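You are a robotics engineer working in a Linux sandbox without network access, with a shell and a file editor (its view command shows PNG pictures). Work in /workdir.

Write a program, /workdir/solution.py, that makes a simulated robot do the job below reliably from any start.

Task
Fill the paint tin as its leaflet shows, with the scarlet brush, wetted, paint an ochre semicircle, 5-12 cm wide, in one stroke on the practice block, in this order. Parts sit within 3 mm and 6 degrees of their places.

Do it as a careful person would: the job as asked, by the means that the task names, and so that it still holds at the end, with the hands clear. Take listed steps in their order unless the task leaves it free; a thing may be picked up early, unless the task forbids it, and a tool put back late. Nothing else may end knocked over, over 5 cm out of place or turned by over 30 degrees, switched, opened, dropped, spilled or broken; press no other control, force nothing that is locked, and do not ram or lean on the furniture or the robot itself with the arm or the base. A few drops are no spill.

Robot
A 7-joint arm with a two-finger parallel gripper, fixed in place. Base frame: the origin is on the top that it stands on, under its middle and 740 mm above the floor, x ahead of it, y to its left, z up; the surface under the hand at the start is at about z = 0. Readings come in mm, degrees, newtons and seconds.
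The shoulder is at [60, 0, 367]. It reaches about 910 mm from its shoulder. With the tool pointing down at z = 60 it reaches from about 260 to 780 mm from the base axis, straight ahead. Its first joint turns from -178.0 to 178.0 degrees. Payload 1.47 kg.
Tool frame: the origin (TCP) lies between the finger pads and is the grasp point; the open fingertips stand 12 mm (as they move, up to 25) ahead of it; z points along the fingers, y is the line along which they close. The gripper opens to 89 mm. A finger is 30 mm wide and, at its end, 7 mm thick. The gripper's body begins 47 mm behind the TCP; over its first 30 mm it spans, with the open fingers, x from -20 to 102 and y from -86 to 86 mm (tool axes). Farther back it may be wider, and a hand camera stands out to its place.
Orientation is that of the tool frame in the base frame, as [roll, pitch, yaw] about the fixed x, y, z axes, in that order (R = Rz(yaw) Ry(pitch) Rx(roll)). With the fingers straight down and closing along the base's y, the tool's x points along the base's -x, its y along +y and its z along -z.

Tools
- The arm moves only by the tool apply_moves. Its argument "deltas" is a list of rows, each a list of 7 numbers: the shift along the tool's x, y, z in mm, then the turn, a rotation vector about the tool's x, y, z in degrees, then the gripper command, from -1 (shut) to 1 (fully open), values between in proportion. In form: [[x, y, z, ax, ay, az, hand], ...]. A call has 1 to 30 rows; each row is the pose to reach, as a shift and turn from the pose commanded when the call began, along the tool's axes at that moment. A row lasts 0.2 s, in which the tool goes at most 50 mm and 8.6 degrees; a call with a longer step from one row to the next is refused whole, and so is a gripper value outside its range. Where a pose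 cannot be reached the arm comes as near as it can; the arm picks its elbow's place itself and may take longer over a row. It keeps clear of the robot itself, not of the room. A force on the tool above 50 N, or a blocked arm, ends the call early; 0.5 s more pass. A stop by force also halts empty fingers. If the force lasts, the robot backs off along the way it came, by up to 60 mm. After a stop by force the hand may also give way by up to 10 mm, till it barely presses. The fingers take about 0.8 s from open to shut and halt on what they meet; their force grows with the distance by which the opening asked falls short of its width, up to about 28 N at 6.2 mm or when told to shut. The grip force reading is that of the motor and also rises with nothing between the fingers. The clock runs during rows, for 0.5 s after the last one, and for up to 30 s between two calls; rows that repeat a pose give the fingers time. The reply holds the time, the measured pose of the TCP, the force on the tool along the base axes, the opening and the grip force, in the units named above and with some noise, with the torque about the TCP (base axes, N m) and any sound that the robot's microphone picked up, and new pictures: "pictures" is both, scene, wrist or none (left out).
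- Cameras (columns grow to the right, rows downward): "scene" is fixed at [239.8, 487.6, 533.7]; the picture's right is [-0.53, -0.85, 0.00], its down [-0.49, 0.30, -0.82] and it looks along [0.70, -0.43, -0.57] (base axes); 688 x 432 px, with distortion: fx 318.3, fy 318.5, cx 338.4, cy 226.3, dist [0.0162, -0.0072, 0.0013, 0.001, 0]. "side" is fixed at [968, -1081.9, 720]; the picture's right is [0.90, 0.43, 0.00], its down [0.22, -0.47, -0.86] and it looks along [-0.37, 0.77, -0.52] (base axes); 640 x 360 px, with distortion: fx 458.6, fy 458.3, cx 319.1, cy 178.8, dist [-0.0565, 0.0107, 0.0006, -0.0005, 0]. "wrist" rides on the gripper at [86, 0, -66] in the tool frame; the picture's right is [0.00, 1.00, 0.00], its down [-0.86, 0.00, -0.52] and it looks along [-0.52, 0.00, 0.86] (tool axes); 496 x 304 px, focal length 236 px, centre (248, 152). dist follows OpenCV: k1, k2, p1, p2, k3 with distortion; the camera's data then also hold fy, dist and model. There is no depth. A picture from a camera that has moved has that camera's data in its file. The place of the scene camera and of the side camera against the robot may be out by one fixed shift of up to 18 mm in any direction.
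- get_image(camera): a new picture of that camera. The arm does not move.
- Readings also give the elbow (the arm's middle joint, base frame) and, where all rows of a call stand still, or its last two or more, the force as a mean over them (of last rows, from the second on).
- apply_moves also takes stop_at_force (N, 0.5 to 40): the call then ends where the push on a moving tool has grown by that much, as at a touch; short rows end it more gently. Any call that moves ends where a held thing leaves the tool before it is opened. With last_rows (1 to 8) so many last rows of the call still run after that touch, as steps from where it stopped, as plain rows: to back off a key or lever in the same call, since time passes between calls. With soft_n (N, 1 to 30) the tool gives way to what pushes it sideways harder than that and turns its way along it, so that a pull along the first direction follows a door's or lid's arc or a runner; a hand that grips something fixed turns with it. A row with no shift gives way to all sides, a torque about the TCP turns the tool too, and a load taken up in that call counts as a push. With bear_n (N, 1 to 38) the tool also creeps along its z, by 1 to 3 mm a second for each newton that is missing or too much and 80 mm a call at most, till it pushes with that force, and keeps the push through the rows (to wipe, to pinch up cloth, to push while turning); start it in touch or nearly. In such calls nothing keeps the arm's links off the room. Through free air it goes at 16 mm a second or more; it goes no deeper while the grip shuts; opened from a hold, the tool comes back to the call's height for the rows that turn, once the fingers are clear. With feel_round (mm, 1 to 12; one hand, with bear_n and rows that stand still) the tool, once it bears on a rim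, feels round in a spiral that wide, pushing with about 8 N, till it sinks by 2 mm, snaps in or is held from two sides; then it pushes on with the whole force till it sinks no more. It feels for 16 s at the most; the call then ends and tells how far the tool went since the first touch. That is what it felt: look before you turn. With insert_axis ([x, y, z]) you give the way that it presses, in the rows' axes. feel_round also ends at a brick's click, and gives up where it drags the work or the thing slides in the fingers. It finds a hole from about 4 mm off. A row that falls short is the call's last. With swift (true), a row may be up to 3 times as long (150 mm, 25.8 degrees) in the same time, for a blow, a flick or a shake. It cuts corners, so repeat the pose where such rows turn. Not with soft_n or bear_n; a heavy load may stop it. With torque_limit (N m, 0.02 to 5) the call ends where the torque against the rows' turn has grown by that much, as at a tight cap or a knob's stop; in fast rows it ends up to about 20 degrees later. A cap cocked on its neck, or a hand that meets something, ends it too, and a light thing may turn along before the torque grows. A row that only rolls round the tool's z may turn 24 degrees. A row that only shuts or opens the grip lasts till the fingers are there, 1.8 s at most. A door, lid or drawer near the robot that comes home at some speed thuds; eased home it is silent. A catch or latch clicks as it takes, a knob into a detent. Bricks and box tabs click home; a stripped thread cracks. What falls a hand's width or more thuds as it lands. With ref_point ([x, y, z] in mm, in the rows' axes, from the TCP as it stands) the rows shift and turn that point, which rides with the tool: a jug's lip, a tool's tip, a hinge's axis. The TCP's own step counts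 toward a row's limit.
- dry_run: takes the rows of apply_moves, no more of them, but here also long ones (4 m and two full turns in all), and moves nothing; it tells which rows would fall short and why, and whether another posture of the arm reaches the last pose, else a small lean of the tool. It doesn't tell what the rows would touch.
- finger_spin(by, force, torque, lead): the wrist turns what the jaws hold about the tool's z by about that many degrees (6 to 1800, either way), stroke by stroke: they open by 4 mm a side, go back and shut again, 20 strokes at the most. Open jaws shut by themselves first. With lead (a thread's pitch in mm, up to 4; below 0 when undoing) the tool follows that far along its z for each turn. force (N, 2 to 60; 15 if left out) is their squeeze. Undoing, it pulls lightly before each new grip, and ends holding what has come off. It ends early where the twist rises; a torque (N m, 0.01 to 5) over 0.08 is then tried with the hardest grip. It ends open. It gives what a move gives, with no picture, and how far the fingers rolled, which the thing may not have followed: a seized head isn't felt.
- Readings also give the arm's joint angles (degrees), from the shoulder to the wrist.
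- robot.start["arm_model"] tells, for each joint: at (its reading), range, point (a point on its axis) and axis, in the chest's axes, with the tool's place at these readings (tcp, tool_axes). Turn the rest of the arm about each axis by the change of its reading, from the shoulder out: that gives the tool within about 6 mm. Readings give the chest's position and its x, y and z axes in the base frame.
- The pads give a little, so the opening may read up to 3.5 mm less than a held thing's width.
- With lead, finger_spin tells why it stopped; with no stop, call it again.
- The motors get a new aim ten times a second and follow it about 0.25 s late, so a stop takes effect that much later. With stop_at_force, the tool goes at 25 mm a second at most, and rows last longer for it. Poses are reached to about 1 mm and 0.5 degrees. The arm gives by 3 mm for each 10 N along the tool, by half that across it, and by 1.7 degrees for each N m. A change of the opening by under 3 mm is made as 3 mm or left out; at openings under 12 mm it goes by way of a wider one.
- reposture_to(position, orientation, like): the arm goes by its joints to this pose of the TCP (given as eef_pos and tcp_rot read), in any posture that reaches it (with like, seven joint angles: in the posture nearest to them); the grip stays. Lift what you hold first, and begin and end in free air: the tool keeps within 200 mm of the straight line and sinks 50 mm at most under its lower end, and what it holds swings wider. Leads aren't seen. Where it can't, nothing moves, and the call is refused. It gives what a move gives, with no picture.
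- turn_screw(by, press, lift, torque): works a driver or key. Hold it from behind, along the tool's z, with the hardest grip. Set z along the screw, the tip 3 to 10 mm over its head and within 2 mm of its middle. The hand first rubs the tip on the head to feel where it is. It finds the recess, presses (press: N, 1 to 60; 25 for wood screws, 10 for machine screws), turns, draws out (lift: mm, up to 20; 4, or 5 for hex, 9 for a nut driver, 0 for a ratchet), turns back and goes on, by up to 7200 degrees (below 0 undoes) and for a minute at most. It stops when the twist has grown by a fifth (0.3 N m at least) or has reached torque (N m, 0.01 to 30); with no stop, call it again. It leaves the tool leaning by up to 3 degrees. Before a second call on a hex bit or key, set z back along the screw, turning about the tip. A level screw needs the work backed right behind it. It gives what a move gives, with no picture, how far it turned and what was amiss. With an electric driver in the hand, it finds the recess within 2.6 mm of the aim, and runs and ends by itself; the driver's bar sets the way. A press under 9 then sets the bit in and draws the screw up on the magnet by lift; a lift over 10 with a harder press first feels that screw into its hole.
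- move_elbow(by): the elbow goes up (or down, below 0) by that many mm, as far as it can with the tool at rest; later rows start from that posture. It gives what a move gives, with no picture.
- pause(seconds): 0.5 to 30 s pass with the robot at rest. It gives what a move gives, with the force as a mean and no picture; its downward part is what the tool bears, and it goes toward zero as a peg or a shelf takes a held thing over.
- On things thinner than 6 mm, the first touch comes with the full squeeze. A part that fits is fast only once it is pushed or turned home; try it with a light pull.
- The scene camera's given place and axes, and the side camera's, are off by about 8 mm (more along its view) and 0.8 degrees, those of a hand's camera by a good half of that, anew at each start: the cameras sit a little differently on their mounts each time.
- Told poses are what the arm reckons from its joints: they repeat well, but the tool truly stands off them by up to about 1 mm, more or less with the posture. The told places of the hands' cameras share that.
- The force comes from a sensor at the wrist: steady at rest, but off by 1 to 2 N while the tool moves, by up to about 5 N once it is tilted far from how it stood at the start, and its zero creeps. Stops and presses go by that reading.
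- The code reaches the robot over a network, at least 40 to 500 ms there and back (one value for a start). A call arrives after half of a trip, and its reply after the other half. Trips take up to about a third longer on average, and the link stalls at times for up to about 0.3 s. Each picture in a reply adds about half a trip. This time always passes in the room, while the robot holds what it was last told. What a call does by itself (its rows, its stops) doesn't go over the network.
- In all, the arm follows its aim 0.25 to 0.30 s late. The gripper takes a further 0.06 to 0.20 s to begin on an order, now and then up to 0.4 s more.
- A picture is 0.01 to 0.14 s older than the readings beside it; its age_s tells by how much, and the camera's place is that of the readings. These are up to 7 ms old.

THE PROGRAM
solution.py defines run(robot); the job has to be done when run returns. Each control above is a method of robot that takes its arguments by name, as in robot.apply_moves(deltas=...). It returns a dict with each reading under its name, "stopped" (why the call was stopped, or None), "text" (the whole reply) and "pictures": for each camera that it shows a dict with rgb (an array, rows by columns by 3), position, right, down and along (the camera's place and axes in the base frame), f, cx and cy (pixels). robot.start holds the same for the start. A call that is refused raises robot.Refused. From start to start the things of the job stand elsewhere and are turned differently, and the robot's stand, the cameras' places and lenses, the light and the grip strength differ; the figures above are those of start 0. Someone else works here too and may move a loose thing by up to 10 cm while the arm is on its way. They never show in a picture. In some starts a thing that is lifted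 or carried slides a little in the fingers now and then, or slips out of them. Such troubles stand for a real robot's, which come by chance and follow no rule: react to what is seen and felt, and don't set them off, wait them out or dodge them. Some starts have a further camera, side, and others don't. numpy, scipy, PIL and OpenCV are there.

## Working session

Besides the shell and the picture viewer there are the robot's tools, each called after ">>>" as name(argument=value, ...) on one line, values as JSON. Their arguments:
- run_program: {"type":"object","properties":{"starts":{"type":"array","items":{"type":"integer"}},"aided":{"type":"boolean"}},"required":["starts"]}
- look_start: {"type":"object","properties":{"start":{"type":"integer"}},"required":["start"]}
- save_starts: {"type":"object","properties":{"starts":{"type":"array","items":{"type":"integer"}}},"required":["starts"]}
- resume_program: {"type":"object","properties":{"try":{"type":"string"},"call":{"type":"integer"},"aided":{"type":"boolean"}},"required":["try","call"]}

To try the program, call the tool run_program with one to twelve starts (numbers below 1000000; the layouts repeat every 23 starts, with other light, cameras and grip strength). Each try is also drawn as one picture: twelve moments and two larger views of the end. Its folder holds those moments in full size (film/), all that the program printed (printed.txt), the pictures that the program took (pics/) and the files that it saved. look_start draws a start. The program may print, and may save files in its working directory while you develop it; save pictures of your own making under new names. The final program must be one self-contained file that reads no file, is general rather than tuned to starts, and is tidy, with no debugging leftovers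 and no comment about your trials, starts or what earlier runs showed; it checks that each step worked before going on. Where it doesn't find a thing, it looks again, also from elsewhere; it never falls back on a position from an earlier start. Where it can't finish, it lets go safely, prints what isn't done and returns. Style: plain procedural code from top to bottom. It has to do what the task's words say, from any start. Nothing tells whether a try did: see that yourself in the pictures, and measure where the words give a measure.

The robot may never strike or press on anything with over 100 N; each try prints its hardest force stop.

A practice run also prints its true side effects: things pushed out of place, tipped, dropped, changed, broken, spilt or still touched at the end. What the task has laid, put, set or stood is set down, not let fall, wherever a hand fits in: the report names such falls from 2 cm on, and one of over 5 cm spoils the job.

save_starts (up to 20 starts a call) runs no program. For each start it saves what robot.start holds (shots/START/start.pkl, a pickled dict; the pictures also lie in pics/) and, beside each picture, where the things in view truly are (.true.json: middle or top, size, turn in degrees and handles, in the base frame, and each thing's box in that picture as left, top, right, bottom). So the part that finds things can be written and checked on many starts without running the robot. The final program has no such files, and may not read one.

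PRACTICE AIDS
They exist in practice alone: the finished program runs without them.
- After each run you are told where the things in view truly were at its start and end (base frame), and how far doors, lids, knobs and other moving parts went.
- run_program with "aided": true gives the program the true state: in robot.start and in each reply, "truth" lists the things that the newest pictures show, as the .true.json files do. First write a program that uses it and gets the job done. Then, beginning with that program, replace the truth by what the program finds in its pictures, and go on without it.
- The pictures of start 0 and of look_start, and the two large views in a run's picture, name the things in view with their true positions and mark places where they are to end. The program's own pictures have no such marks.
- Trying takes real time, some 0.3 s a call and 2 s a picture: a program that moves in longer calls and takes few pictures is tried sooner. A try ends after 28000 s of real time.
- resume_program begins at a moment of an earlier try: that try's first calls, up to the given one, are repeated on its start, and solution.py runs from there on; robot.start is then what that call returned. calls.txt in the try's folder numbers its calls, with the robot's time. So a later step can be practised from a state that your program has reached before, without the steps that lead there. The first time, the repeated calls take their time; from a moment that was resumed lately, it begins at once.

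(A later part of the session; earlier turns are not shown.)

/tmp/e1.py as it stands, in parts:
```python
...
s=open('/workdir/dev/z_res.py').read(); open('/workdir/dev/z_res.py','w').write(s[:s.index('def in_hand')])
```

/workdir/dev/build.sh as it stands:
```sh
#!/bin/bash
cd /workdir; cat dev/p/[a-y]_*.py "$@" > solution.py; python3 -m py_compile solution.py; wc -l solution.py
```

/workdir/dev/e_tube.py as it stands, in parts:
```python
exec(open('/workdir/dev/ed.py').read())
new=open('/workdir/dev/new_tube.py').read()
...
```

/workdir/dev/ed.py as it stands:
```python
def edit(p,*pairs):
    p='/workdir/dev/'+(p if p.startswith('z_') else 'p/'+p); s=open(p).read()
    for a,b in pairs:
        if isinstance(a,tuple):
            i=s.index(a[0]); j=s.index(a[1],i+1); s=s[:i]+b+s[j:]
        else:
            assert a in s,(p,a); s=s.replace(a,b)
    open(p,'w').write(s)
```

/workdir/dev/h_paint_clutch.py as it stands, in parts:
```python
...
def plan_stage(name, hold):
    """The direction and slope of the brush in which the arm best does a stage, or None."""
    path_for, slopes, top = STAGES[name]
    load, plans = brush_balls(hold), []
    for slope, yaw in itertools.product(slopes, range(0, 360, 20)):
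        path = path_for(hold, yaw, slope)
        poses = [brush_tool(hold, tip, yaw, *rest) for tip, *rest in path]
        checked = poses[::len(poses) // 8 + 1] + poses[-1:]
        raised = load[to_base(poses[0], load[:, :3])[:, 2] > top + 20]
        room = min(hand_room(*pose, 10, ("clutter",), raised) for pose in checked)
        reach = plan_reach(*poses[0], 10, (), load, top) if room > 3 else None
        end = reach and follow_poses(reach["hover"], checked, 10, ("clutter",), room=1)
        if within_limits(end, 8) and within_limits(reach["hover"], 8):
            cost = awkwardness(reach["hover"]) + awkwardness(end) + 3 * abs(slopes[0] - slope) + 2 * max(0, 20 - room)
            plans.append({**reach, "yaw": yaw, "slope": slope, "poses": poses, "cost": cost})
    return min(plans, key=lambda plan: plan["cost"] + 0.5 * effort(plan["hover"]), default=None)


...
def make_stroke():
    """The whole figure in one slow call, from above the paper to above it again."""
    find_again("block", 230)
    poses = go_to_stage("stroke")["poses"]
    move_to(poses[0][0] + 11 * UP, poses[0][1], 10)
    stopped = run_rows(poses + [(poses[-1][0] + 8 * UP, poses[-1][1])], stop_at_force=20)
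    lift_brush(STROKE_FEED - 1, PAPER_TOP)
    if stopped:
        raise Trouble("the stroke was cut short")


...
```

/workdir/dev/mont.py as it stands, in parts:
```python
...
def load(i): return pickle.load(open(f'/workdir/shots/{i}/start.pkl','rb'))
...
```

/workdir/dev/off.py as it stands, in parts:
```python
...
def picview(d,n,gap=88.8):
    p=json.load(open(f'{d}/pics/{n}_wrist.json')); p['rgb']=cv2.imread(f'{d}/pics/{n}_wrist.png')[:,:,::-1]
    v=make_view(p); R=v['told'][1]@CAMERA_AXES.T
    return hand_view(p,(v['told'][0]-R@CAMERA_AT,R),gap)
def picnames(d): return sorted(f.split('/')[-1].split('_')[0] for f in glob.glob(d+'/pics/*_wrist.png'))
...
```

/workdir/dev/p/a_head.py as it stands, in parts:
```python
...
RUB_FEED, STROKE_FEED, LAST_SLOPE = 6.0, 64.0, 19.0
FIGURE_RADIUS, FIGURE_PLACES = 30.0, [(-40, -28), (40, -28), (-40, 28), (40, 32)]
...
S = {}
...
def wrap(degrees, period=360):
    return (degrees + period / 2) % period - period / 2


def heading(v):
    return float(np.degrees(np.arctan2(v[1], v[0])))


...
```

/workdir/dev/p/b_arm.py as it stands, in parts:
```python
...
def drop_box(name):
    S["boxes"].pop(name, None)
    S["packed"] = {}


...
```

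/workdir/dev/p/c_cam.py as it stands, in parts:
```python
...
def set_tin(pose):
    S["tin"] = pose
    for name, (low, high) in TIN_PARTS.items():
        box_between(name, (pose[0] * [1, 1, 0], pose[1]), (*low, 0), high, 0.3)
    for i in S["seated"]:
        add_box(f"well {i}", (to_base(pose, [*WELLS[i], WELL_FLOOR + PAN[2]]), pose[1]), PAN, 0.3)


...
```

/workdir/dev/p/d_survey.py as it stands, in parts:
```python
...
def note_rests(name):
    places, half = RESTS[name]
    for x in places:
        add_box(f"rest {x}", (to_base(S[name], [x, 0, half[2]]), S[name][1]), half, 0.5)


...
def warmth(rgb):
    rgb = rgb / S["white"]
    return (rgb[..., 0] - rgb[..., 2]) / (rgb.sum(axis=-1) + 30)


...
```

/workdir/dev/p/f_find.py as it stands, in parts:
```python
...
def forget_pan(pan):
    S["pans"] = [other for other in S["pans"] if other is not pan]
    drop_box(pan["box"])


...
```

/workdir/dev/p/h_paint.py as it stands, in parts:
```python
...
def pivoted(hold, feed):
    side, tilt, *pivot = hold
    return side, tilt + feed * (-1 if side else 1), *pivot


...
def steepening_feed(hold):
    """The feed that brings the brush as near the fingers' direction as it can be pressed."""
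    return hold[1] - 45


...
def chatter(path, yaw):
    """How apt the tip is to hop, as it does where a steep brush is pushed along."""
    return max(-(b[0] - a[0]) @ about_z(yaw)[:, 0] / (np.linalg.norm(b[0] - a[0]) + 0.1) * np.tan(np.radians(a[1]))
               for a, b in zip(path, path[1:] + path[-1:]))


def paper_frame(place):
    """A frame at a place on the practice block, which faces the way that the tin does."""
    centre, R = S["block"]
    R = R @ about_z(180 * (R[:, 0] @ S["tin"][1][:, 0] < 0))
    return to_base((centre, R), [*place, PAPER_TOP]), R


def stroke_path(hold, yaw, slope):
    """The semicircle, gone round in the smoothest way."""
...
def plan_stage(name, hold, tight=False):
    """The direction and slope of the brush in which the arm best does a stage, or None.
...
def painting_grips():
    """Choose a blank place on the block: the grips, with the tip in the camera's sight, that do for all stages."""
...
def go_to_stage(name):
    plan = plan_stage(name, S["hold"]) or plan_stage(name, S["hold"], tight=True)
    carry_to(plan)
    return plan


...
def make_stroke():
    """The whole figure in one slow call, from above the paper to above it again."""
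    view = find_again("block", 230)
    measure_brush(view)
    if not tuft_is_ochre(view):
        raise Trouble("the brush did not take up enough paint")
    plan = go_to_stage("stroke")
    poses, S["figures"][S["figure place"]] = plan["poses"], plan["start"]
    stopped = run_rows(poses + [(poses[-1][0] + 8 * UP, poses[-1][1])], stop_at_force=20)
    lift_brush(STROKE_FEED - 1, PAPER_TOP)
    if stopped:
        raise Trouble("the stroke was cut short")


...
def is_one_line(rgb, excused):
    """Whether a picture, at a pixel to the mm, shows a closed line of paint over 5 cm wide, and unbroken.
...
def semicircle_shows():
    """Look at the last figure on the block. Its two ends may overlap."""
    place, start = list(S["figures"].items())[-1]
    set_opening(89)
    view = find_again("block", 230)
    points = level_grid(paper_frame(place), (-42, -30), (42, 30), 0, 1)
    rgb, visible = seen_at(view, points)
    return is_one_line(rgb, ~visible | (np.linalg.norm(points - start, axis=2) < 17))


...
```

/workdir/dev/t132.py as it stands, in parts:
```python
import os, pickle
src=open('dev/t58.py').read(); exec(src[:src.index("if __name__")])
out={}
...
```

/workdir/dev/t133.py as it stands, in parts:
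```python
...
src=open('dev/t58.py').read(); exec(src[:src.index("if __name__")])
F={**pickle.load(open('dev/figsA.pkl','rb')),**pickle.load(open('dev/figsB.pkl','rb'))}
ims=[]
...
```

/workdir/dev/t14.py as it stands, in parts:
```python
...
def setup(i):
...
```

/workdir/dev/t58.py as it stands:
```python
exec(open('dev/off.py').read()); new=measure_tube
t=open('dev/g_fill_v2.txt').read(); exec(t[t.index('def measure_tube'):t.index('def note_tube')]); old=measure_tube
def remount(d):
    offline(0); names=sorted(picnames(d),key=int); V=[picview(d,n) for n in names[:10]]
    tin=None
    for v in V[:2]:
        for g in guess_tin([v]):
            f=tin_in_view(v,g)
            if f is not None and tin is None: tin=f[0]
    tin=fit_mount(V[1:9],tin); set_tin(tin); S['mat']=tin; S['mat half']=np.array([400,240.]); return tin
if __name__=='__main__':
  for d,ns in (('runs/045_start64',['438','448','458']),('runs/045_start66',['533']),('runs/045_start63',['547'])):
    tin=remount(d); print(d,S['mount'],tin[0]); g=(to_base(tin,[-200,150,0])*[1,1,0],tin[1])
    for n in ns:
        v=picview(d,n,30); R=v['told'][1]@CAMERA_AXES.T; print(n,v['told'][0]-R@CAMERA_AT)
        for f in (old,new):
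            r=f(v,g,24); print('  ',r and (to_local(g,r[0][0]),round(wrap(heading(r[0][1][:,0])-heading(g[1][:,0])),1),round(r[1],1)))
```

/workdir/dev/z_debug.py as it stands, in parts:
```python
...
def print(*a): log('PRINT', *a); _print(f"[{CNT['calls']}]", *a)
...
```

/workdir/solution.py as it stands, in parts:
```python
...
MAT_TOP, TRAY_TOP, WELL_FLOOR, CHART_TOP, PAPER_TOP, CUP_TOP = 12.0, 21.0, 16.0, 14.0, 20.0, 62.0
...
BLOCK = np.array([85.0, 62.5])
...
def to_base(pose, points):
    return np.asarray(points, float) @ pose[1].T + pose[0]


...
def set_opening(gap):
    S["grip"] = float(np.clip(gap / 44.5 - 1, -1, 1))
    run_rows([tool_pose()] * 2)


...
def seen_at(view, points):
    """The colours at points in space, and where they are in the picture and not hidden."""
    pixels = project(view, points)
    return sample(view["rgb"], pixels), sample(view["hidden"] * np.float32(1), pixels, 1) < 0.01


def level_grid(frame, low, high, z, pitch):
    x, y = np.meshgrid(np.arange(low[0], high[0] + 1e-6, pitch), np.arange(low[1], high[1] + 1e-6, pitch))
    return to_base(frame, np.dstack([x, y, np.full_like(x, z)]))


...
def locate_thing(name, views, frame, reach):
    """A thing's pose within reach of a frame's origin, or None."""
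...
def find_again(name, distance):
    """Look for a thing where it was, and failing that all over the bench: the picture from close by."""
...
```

View /workdir/v/c.png

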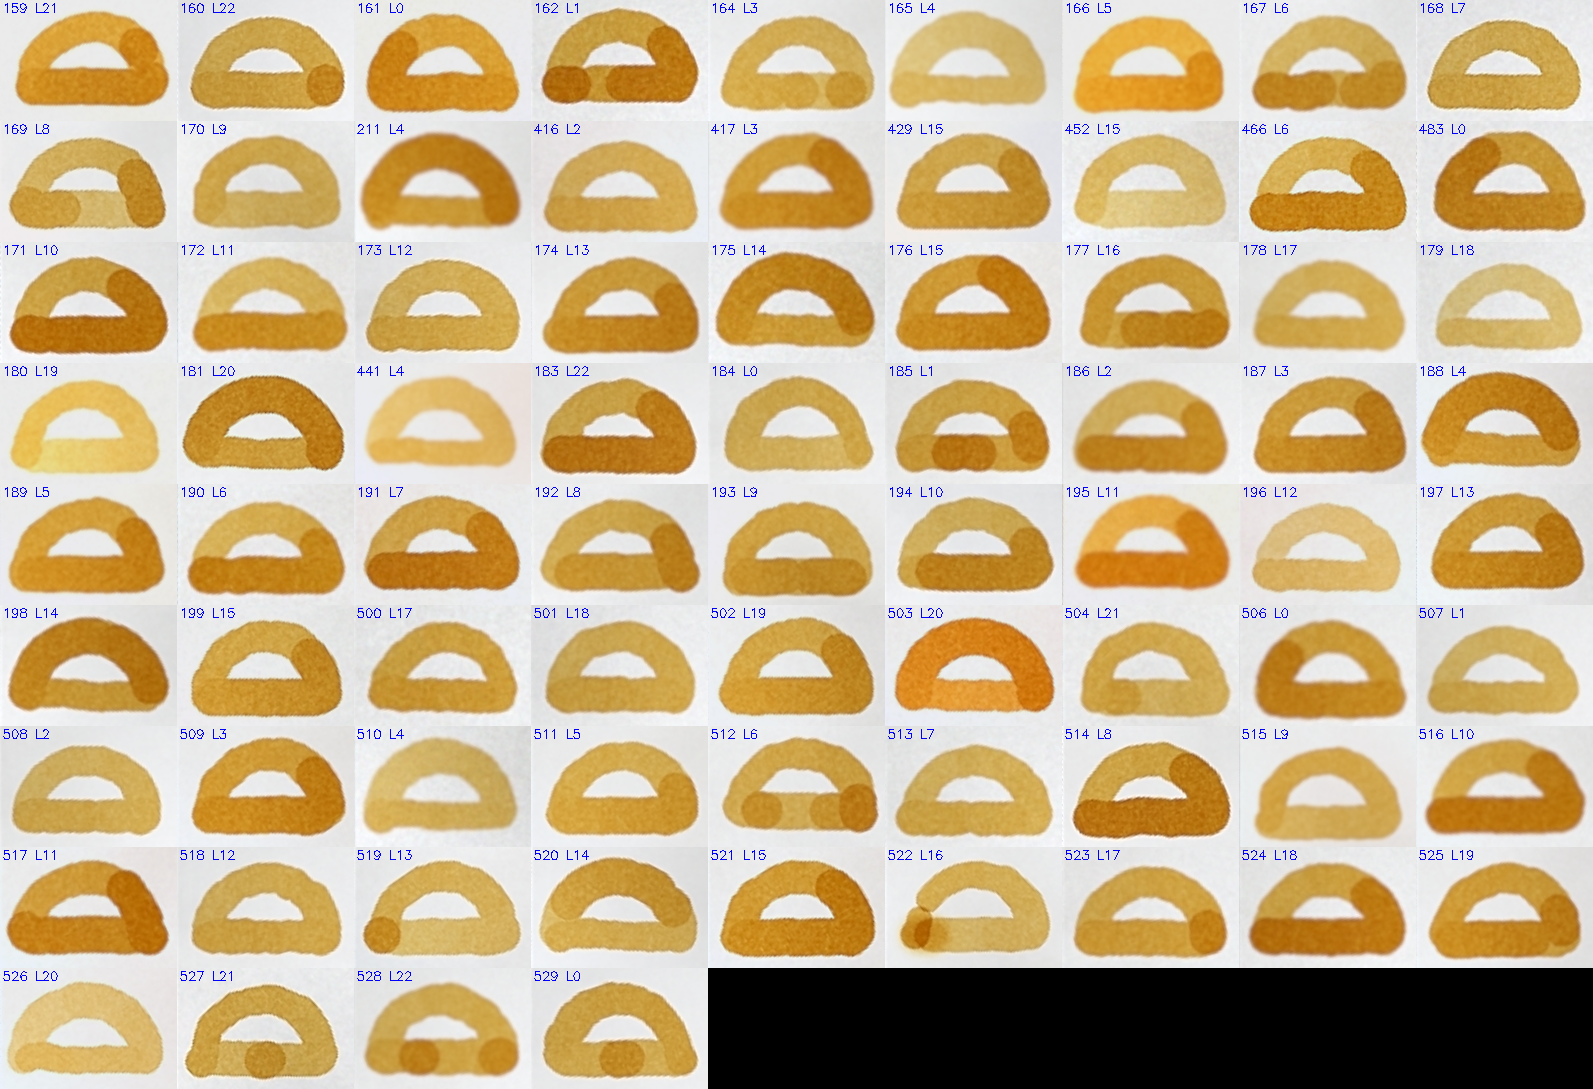

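```bash
cd /workdir && cat > dev/t134.py <<'EOF'
import os, pickle
src=open('dev/t58.py').read(); exec(src[:src.index("if __name__")])
F={**pickle.load(open('dev/figsA.pkl','rb')),**pickle.load(open('dev/figsB.pkl','rb'))}
res=[]
for (n,place),(rgb,vis,big,tin) in F.items():
    w=np.percentile(rgb.reshape(-1,3),80,axis=0); S['white']=w/w.mean()
    excused=~vis
    line = warmth(rgb) > np.percentile(warmth(rgb)[~excused], 15) + 0.06
    dt=distance_transform_edt(np.pad(line | excused, 1))[1:-1, 1:-1]
    neck=max([t for t in np.arange(0.5,10,0.5) if (binary_fill_holes(dt>t)&~line&~excused).sum()>=80],default=0)
    core=dt>4.5
    enclosed = binary_fill_holes(dt>0.5) & ~line & ~excused
    density = np.log(np.median(rgb[enclosed, 1]) / (cv2.GaussianBlur(rgb[..., 1], (0, 0), 0.6) + 1))
    broad = cv2.morphologyEx(density, cv2.MORPH_OPEN, cv2.getStructuringElement(cv2.MORPH_ELLIPSE, (11, 11)))
    r=((density - broad)/np.maximum(broad, np.median(density[core & ~excused])))[core&~excused]
    res.append((round(float(np.sort(r)[-4]),2),neck,n,bool(is_one_line(rgb,excused)),round(float(vis.mean()),2)))
for r in sorted(res)[::-1][:8]: print(r)
print(sorted(res,key=lambda r:r[1])[:5])
EOF
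python3 dev/t134.py; ls -t dev/t1*.py | head -14; grep -l "painting_grips" dev/t*.py | tail -5
```

```text
(0.67, np.float64(4.5), '109_start522', False, 1.0)
(0.29, np.float64(7.5), '091_start159', True, 1.0)
(0.29, np.float64(6.5), '099_start452', True, 1.0)
(0.27, np.float64(7.5), '091_start168', True, 1.0)
(0.27, np.float64(6.5), '103_start180', True, 1.0)
(0.27, np.float64(6.0), '103_start179', True, 1.0)
(0.26, np.float64(7.5), '109_start521', True, 1.0)
(0.26, np.float64(7.5), '099_start466', True, 1.0)
[(0.67, np.float64(4.5), '109_start522', False, 1.0), (0.27, np.float64(6.0), '103_start179', True, 1.0), (0.22, np.float64(6.0), '103_start441', True, 1.0), (0.18, np.float64(6.5), '091_start165', True, 1.0), (0.23, np.float64(6.5), '091_start170', True, 1.0)]
dev/t134.py
dev/t133.py
dev/t132.py
dev/t131.py
dev/t130.py
dev/t115b.py
dev/t14.py
dev/t114b.py
dev/t113b.py
dev/t112b.py
dev/t111b.py
dev/t110b.py
dev/t109b.py
dev/t108b.py
dev/t38.py
dev/t83.py
dev/t93.py
dev/t94.py
dev/t95.py
```

```bash
cd /workdir && grep -l "painting_grips" dev/t1*.py; cat dev/t95.py; for f in $(grep -l "painting_grips" dev/t1*b.py); do echo "== $f"; cat $f; done; grep -n '"start"\|"figures"' solution.py
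```

```text
dev/t107b.py
dev/t17.py
__name__='x'; exec(open('dev/t14.py').read())
np.set_printoptions(suppress=True, precision=0, linewidth=200)
for i in map(int,sys.argv[1:]):
    setup(i)
    for p in list(S['pans']): forget_pan(p)
    S['seated']=set(range(12)); set_tin(S['tin']); note_rests('tube'); drop_box('tube'); note_rests('brush'); S['brush home']=S['brush']
    plan=min(painting_grips(),key=lambda p:p["cost"]); drop_box('brush'); side,_,aside,ahead,lever=plan['hold']; out=[]
    for la in (45,39,-20.5,-24,-27.5,-31):
        out.append(f'{la}:'+''.join('.' if plan_return((side,la,aside,ahead,lever+d)) else 'X' for d in (-10,0,4,10)))
    P=free_places(100); t=time.time(); res=[]
    for la in (45,-24):
        hold=(side,la,aside,ahead,lever); pl=None
        for k,place in enumerate(P):
            pl=plan_laying(hold,(place*[1,1,0],S['brush home'][1]),place[2]+15)
            if pl: break
        if pl is None: res.append('NO PLACE'); continue
        set_thing('brush',pl['pose']); G=brush_grips([BRUSH_GRIP,72,130]); ok=[g for g in G if plan_return(g['hold'])]; drop_box('brush')
        res.append(f"k{k} {to_local(S['tin'],pl['pose'][0])[:2]} z{place[2]:.0f} f{pl['force']} grips {len(ok)}/{len(G)}")
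    print(i,' '.join(out),'| places',len(P),' | '.join(res),round(time.time()-t),'s',flush=True)
== dev/t107b.py
__name__='x'; exec(open('dev/t14.py').read())
for i in map(int,sys.argv[1:]):
  for dx in (0,-2):
    setup(i); t=time.time()
    for p in list(S['pans']): forget_pan(p)
    set_thing('block',(S['block'][0]+[dx,dx,0],S['block'][1]))
    S['seated']=set(range(12)); set_tin(S['tin']); drop_box('tube'); note_rests('brush'); S['brush home']=S['brush']; out=[]
    S['figures']={(-40,28):0}
    try:
        plans=painting_grips()
        plan=min(plans,key=lambda p:p["cost"]); out.append(f"place {S['figure place']} {S['search']} hold {np.round(plan['hold']).tolist()}"); set_opening(30); travel(plan['hover']); drop_box('brush'); set_opening(10); S['width']=0; keep_brush(plan['hold'])
        steepen_brush()
        for n in list(STAGES)[1:]:
            p=go_to_stage(n); out.append(f"{n} y{wrap(p['yaw']-heading(S['tin'][1][:,0])):.0f} s{p['slope']} c{p['cost']:.0f}")
            if n=='stroke': run_rows(p['poses'])
            keep_brush(pivoted(S['hold'],{'dip':0,'rub':6,'stroke':STROKE_FEED-1}[n]))
        move_by(UP*25); return_brush()
    except Trouble as e: out.append(str(e))
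    print(i,dx,round(time.time()-t),' | '.join(out),flush=True)
2048:            plans.append({**reach, "yaw": yaw, "slope": slope, "start": path[0][0], "poses": poses, "cost": cost})
2072:    blank = [place for place in FIGURE_PLACES if place not in S["figures"]]
2181:    poses, S["figures"][S["figure place"]] = plan["poses"], plan["start"]
2245:    place, start = list(S["figures"].items())[-1]
2255:    if S["figures"] and semicircle_shows():
2275:              "seated": set(), "pans": [], "failed grips": [], "failed searches": 0, "figures": {},
```

```bash
cd /workdir && cat > dev/t135.py <<'EOF'
__name__='x'; exec(open('dev/t14.py').read())
for i in map(int,sys.argv[1:]):
    setup(i); t=time.time()
    for p in list(S['pans']): forget_pan(p)
    S['seated']=set(range(12)); set_tin(S['tin']); drop_box('tube'); note_rests('brush'); S['brush home']=S['brush']; out=[]
    S['figures']={}
    plan=min(painting_grips(),key=lambda p:p["cost"]); chosen=S['figure place']; drop_box('brush')
    hold=pivoted(plan['hold'],steepening_feed(plan['hold'])+RUB_FEED)
    for place in ([chosen] if i not in (9,16,21) else FIGURE_PLACES):
        S['figure place']=place
        for tight in ((False,True) if i in (9,16,21) else (False,)):
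            p=plan_stage('stroke',hold,tight)
            out.append(f"{place}{'T' if tight else ''} "+(f"y{wrap(p['yaw']-heading(S['tin'][1][:,0])):.0f} s{p['slope']} c{p['cost']:.0f} ch{chatter(stroke_path(hold,p['yaw'],p['slope']),p['yaw']):.2f}" if p else '-'))
    print(i,chosen,np.round(plan['hold']).tolist(),' | '.join(out),flush=True)
EOF
(OMP_NUM_THREADS=1 python3 dev/t135.py 16 9 0 1 3 4 & OMP_NUM_THREADS=1 python3 dev/t135.py 21 6 8 10 11 12 14 15 18 19 20; wait)
```

```text
16 (-40, 28) [180.0, -22.0, 11.0, 13.0, 87.0] (-40, -28) - | (-40, -28)T - | (40, -28) - | (40, -28)T - | (-40, 28) y30 s31 c72 ch0.38 | (-40, 28)T y30 s31 c72 ch0.38 | (40, 32) - | (40, 32)T y30 s31 c70 ch0.38
21 (-40, 28) [180.0, -22.0, 11.0, 13.0, 87.0] (-40, -28) - | (-40, -28)T - | (40, -28) - | (40, -28)T - | (-40, 28) y30 s31 c72 ch0.38 | (-40, 28)T y30 s31 c72 ch0.38 | (40, 32) - | (40, 32)T y30 s31 c70 ch0.38
6 (-40, 28) [180.0, 0.0, 15.0, 13.0, 83.0] (-40, 28) y-146 s35 c78 ch0.39
9 (-40, 28) [180.0, -22.0, 11.0, 13.0, 87.0] (-40, -28) - | (-40, -28)T - | (40, -28) - | (40, -28)T - | (-40, 28) y30 s31 c72 ch0.38 | (-40, 28)T y30 s31 c72 ch0.38 | (40, 32) - | (40, 32)T y30 s31 c70 ch0.38
8 (-40, 28) [180.0, 0.0, 15.0, 13.0, 83.0] (-40, 28) y-124 s35 c78 ch0.39
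0 (-40, -28) [180.0, -19.0, 12.0, 13.0, 86.0] (-40, -28) y105 s27 c57 ch0.32
10 (-40, 28) [180.0, 0.0, 15.0, 13.0, 83.0] (-40, 28) y-44 s27 c68 ch0.29
1 (-40, -28) [180.0, -22.0, 11.0, 13.0, 87.0] (-40, -28) y-120 s27 c47 ch0.34
11 (-40, 28) [180.0, 0.0, 15.0, 13.0, 83.0] (-40, 28) y-125 s35 c78 ch0.40
3 (-40, 28) [180.0, 0.0, 15.0, 13.0, 83.0] (-40, 28) y30 s35 c80 ch0.41
12 (-40, -28) [180.0, -22.0, 11.0, 13.0, 87.0] (-40, -28) y105 s27 c55 ch0.32
4 (-40, 28) [180.0, 0.0, 15.0, 13.0, 83.0] (-40, 28) y11 s27 c75 ch0.39
14 (-40, 28) [180.0, 0.0, 15.0, 13.0, 83.0] (-40, 28) y10 s27 c76 ch0.39
15 (-40, 28) [180.0, 0.0, 15.0, 13.0, 83.0] (-40, 28) y29 s35 c83 ch0.41
18 (-40, -28) [180.0, -22.0, 11.0, 13.0, 87.0] (-40, -28) y-120 s27 c47 ch0.34
19 (-40, 28) [180.0, 0.0, 15.0, 13.0, 83.0] (-40, 28) y32 s35 c78 ch0.40
20 (-40, 28) [180.0, 0.0, 15.0, 13.0, 83.0] (-40, 28) y15 s35 c81 ch0.43
```

```bash
cd /workdir && python3 - <<'EOF'
exec(open('/workdir/dev/ed.py').read())
edit('h_paint.py',
 ('"slope": slope, "start": path[0][0], "poses"','"slope": slope, "poses"'),
 ('''    plan = go_to_stage("stroke")
    poses, S["figures"][S["figure place"]] = plan["poses"], plan["start"]
''','''    poses = go_to_stage("stroke")["poses"]
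    S["figures"].append(S["figure place"])
'''),
 ('''    """Look at the last figure on the block. Its two ends may overlap."""
    place, start = list(S["figures"].items())[-1]
    set_opening(89)
    view = find_again("block", 230)
    points = level_grid(paper_frame(place), (-42, -30), (42, 30), 0, 1)
    rgb, visible = seen_at(view, points)
    return is_one_line(rgb, ~visible | (np.linalg.norm(points - start, axis=2) < 17))
''','''    """Look at the last figure on the block."""
    set_opening(89)
    view = find_again("block", 230)
    rgb, visible = seen_at(view, level_grid(paper_frame(S["figures"][-1]), (-42, -30), (42, 30), 0, 1))
    return is_one_line(rgb, ~visible)
'''))
p='/workdir/dev/p/h_paint.py'; s=open(p).read(); open(p,'w').write(s.replace('excused','hidden'))
edit('y_main.py',('"figures": {},','"figures": [],'))
EOF
dev/build.sh && cp solution.py dev/sol_v14.py && diff dev/sol_v13.py solution.py; awk 'length>120' solution.py | wc -l; python3 -m pyflakes solution.py 2>&1 | head -3
cat > dev/t136.py <<'EOF'
import os
src=open('dev/t58.py').read(); exec(src[:src.index("if __name__")])
for d in sorted(glob.glob('runs/105_start*'))+['runs/110_start527']:
    names=sorted(picnames(d),key=int)
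    try: tin=remount(d)
    except Exception as e: print(d,repr(e)); continue
    S['figures']=[]; guess=(to_base(tin,[205,-10,0])*[1,1,0],tin[1])
    for nm in names[::-1][1:8]:
        v=picview(d,nm); blk=locate_thing('block',[v],guess,60)
        if blk is not None and seen_at(v,level_grid(blk,-BLOCK,BLOCK,PAPER_TOP,4))[1].mean()>0.9: break
    S['block'],S['tin']=blk,tin
    w=np.percentile(seen_at(v,level_grid(blk,-BLOCK,BLOCK,PAPER_TOP,4))[0].reshape(-1,3),75,axis=0); S['white']=w/w.mean()
    print(d,[(pl,bool(is_one_line(rgb,~vis))) for pl in FIGURE_PLACES for rgb,vis in [seen_at(v,level_grid(paper_frame(pl),(-42,-30),(42,30),0,1))]])
EOF
python3 dev/t136.py
```

```text
2329 solution.py
2048c2048
<             plans.append({**reach, "yaw": yaw, "slope": slope, "start": path[0][0], "poses": poses, "cost": cost})
---
>             plans.append({**reach, "yaw": yaw, "slope": slope, "poses": poses, "cost": cost})
2180,2181c2180,2181
<     plan = go_to_stage("stroke")
<     poses, S["figures"][S["figure place"]] = plan["poses"], plan["start"]
---
>     poses = go_to_stage("stroke")["poses"]
>     S["figures"].append(S["figure place"])
2227c2227
< def is_one_line(rgb, excused):
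---
> def is_one_line(rgb, hidden):
2232,2234c2232,2234
<     line = warmth(rgb) > np.percentile(warmth(rgb)[~excused], 15) + 0.06
<     core = distance_transform_edt(np.pad(line | excused, 1))[1:-1, 1:-1] > 4.5
<     enclosed = binary_fill_holes(core) & ~line & ~excused
---
>     line = warmth(rgb) > np.percentile(warmth(rgb)[~hidden], 15) + 0.06
>     core = distance_transform_edt(np.pad(line | hidden, 1))[1:-1, 1:-1] > 4.5
>     enclosed = binary_fill_holes(core) & ~line & ~hidden
2239,2240c2239,2240
<     spots = density - broad > 0.47 * np.maximum(broad, np.median(density[core & ~excused]))
<     return np.sum(spots & core & ~excused) < 4
---
>     spots = density - broad > 0.47 * np.maximum(broad, np.median(density[core & ~hidden]))
>     return np.sum(spots & core & ~hidden) < 4
2244,2245c2244
<     """Look at the last figure on the block. Its two ends may overlap."""
<     place, start = list(S["figures"].items())[-1]
---
>     """Look at the last figure on the block."""
2248,2250c2247,2248
<     points = level_grid(paper_frame(place), (-42, -30), (42, 30), 0, 1)
<     rgb, visible = seen_at(view, points)
<     return is_one_line(rgb, ~visible | (np.linalg.norm(points - start, axis=2) < 17))
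---
>     rgb, visible = seen_at(view, level_grid(paper_frame(S["figures"][-1]), (-42, -30), (42, 30), 0, 1))
>     return is_one_line(rgb, ~visible)
2275c2273
<               "seated": set(), "pans": [], "failed grips": [], "failed searches": 0, "figures": {},
---
>               "seated": set(), "pans": [], "failed grips": [], "failed searches": 0, "figures": [],
0
python3.13: No module named pyflakes
runs/105_start147 [((-40, -28), False), ((40, -28), False), ((-40, 28), True), ((40, 32), True)]
runs/105_start182 [((-40, -28), False), ((40, -28), False), ((-40, 28), True), ((40, 32), True)]
runs/105_start187 [((-40, -28), False), ((40, -28), False), ((-40, 28), True), ((40, 32), True)]
runs/105_start193 [((-40, -28), False), ((40, -28), False), ((-40, 28), True), ((40, 32), True)]
runs/110_start527 [((-40, -28), False), ((40, -28), False), ((-40, 28), False), ((40, 32), True)]
```

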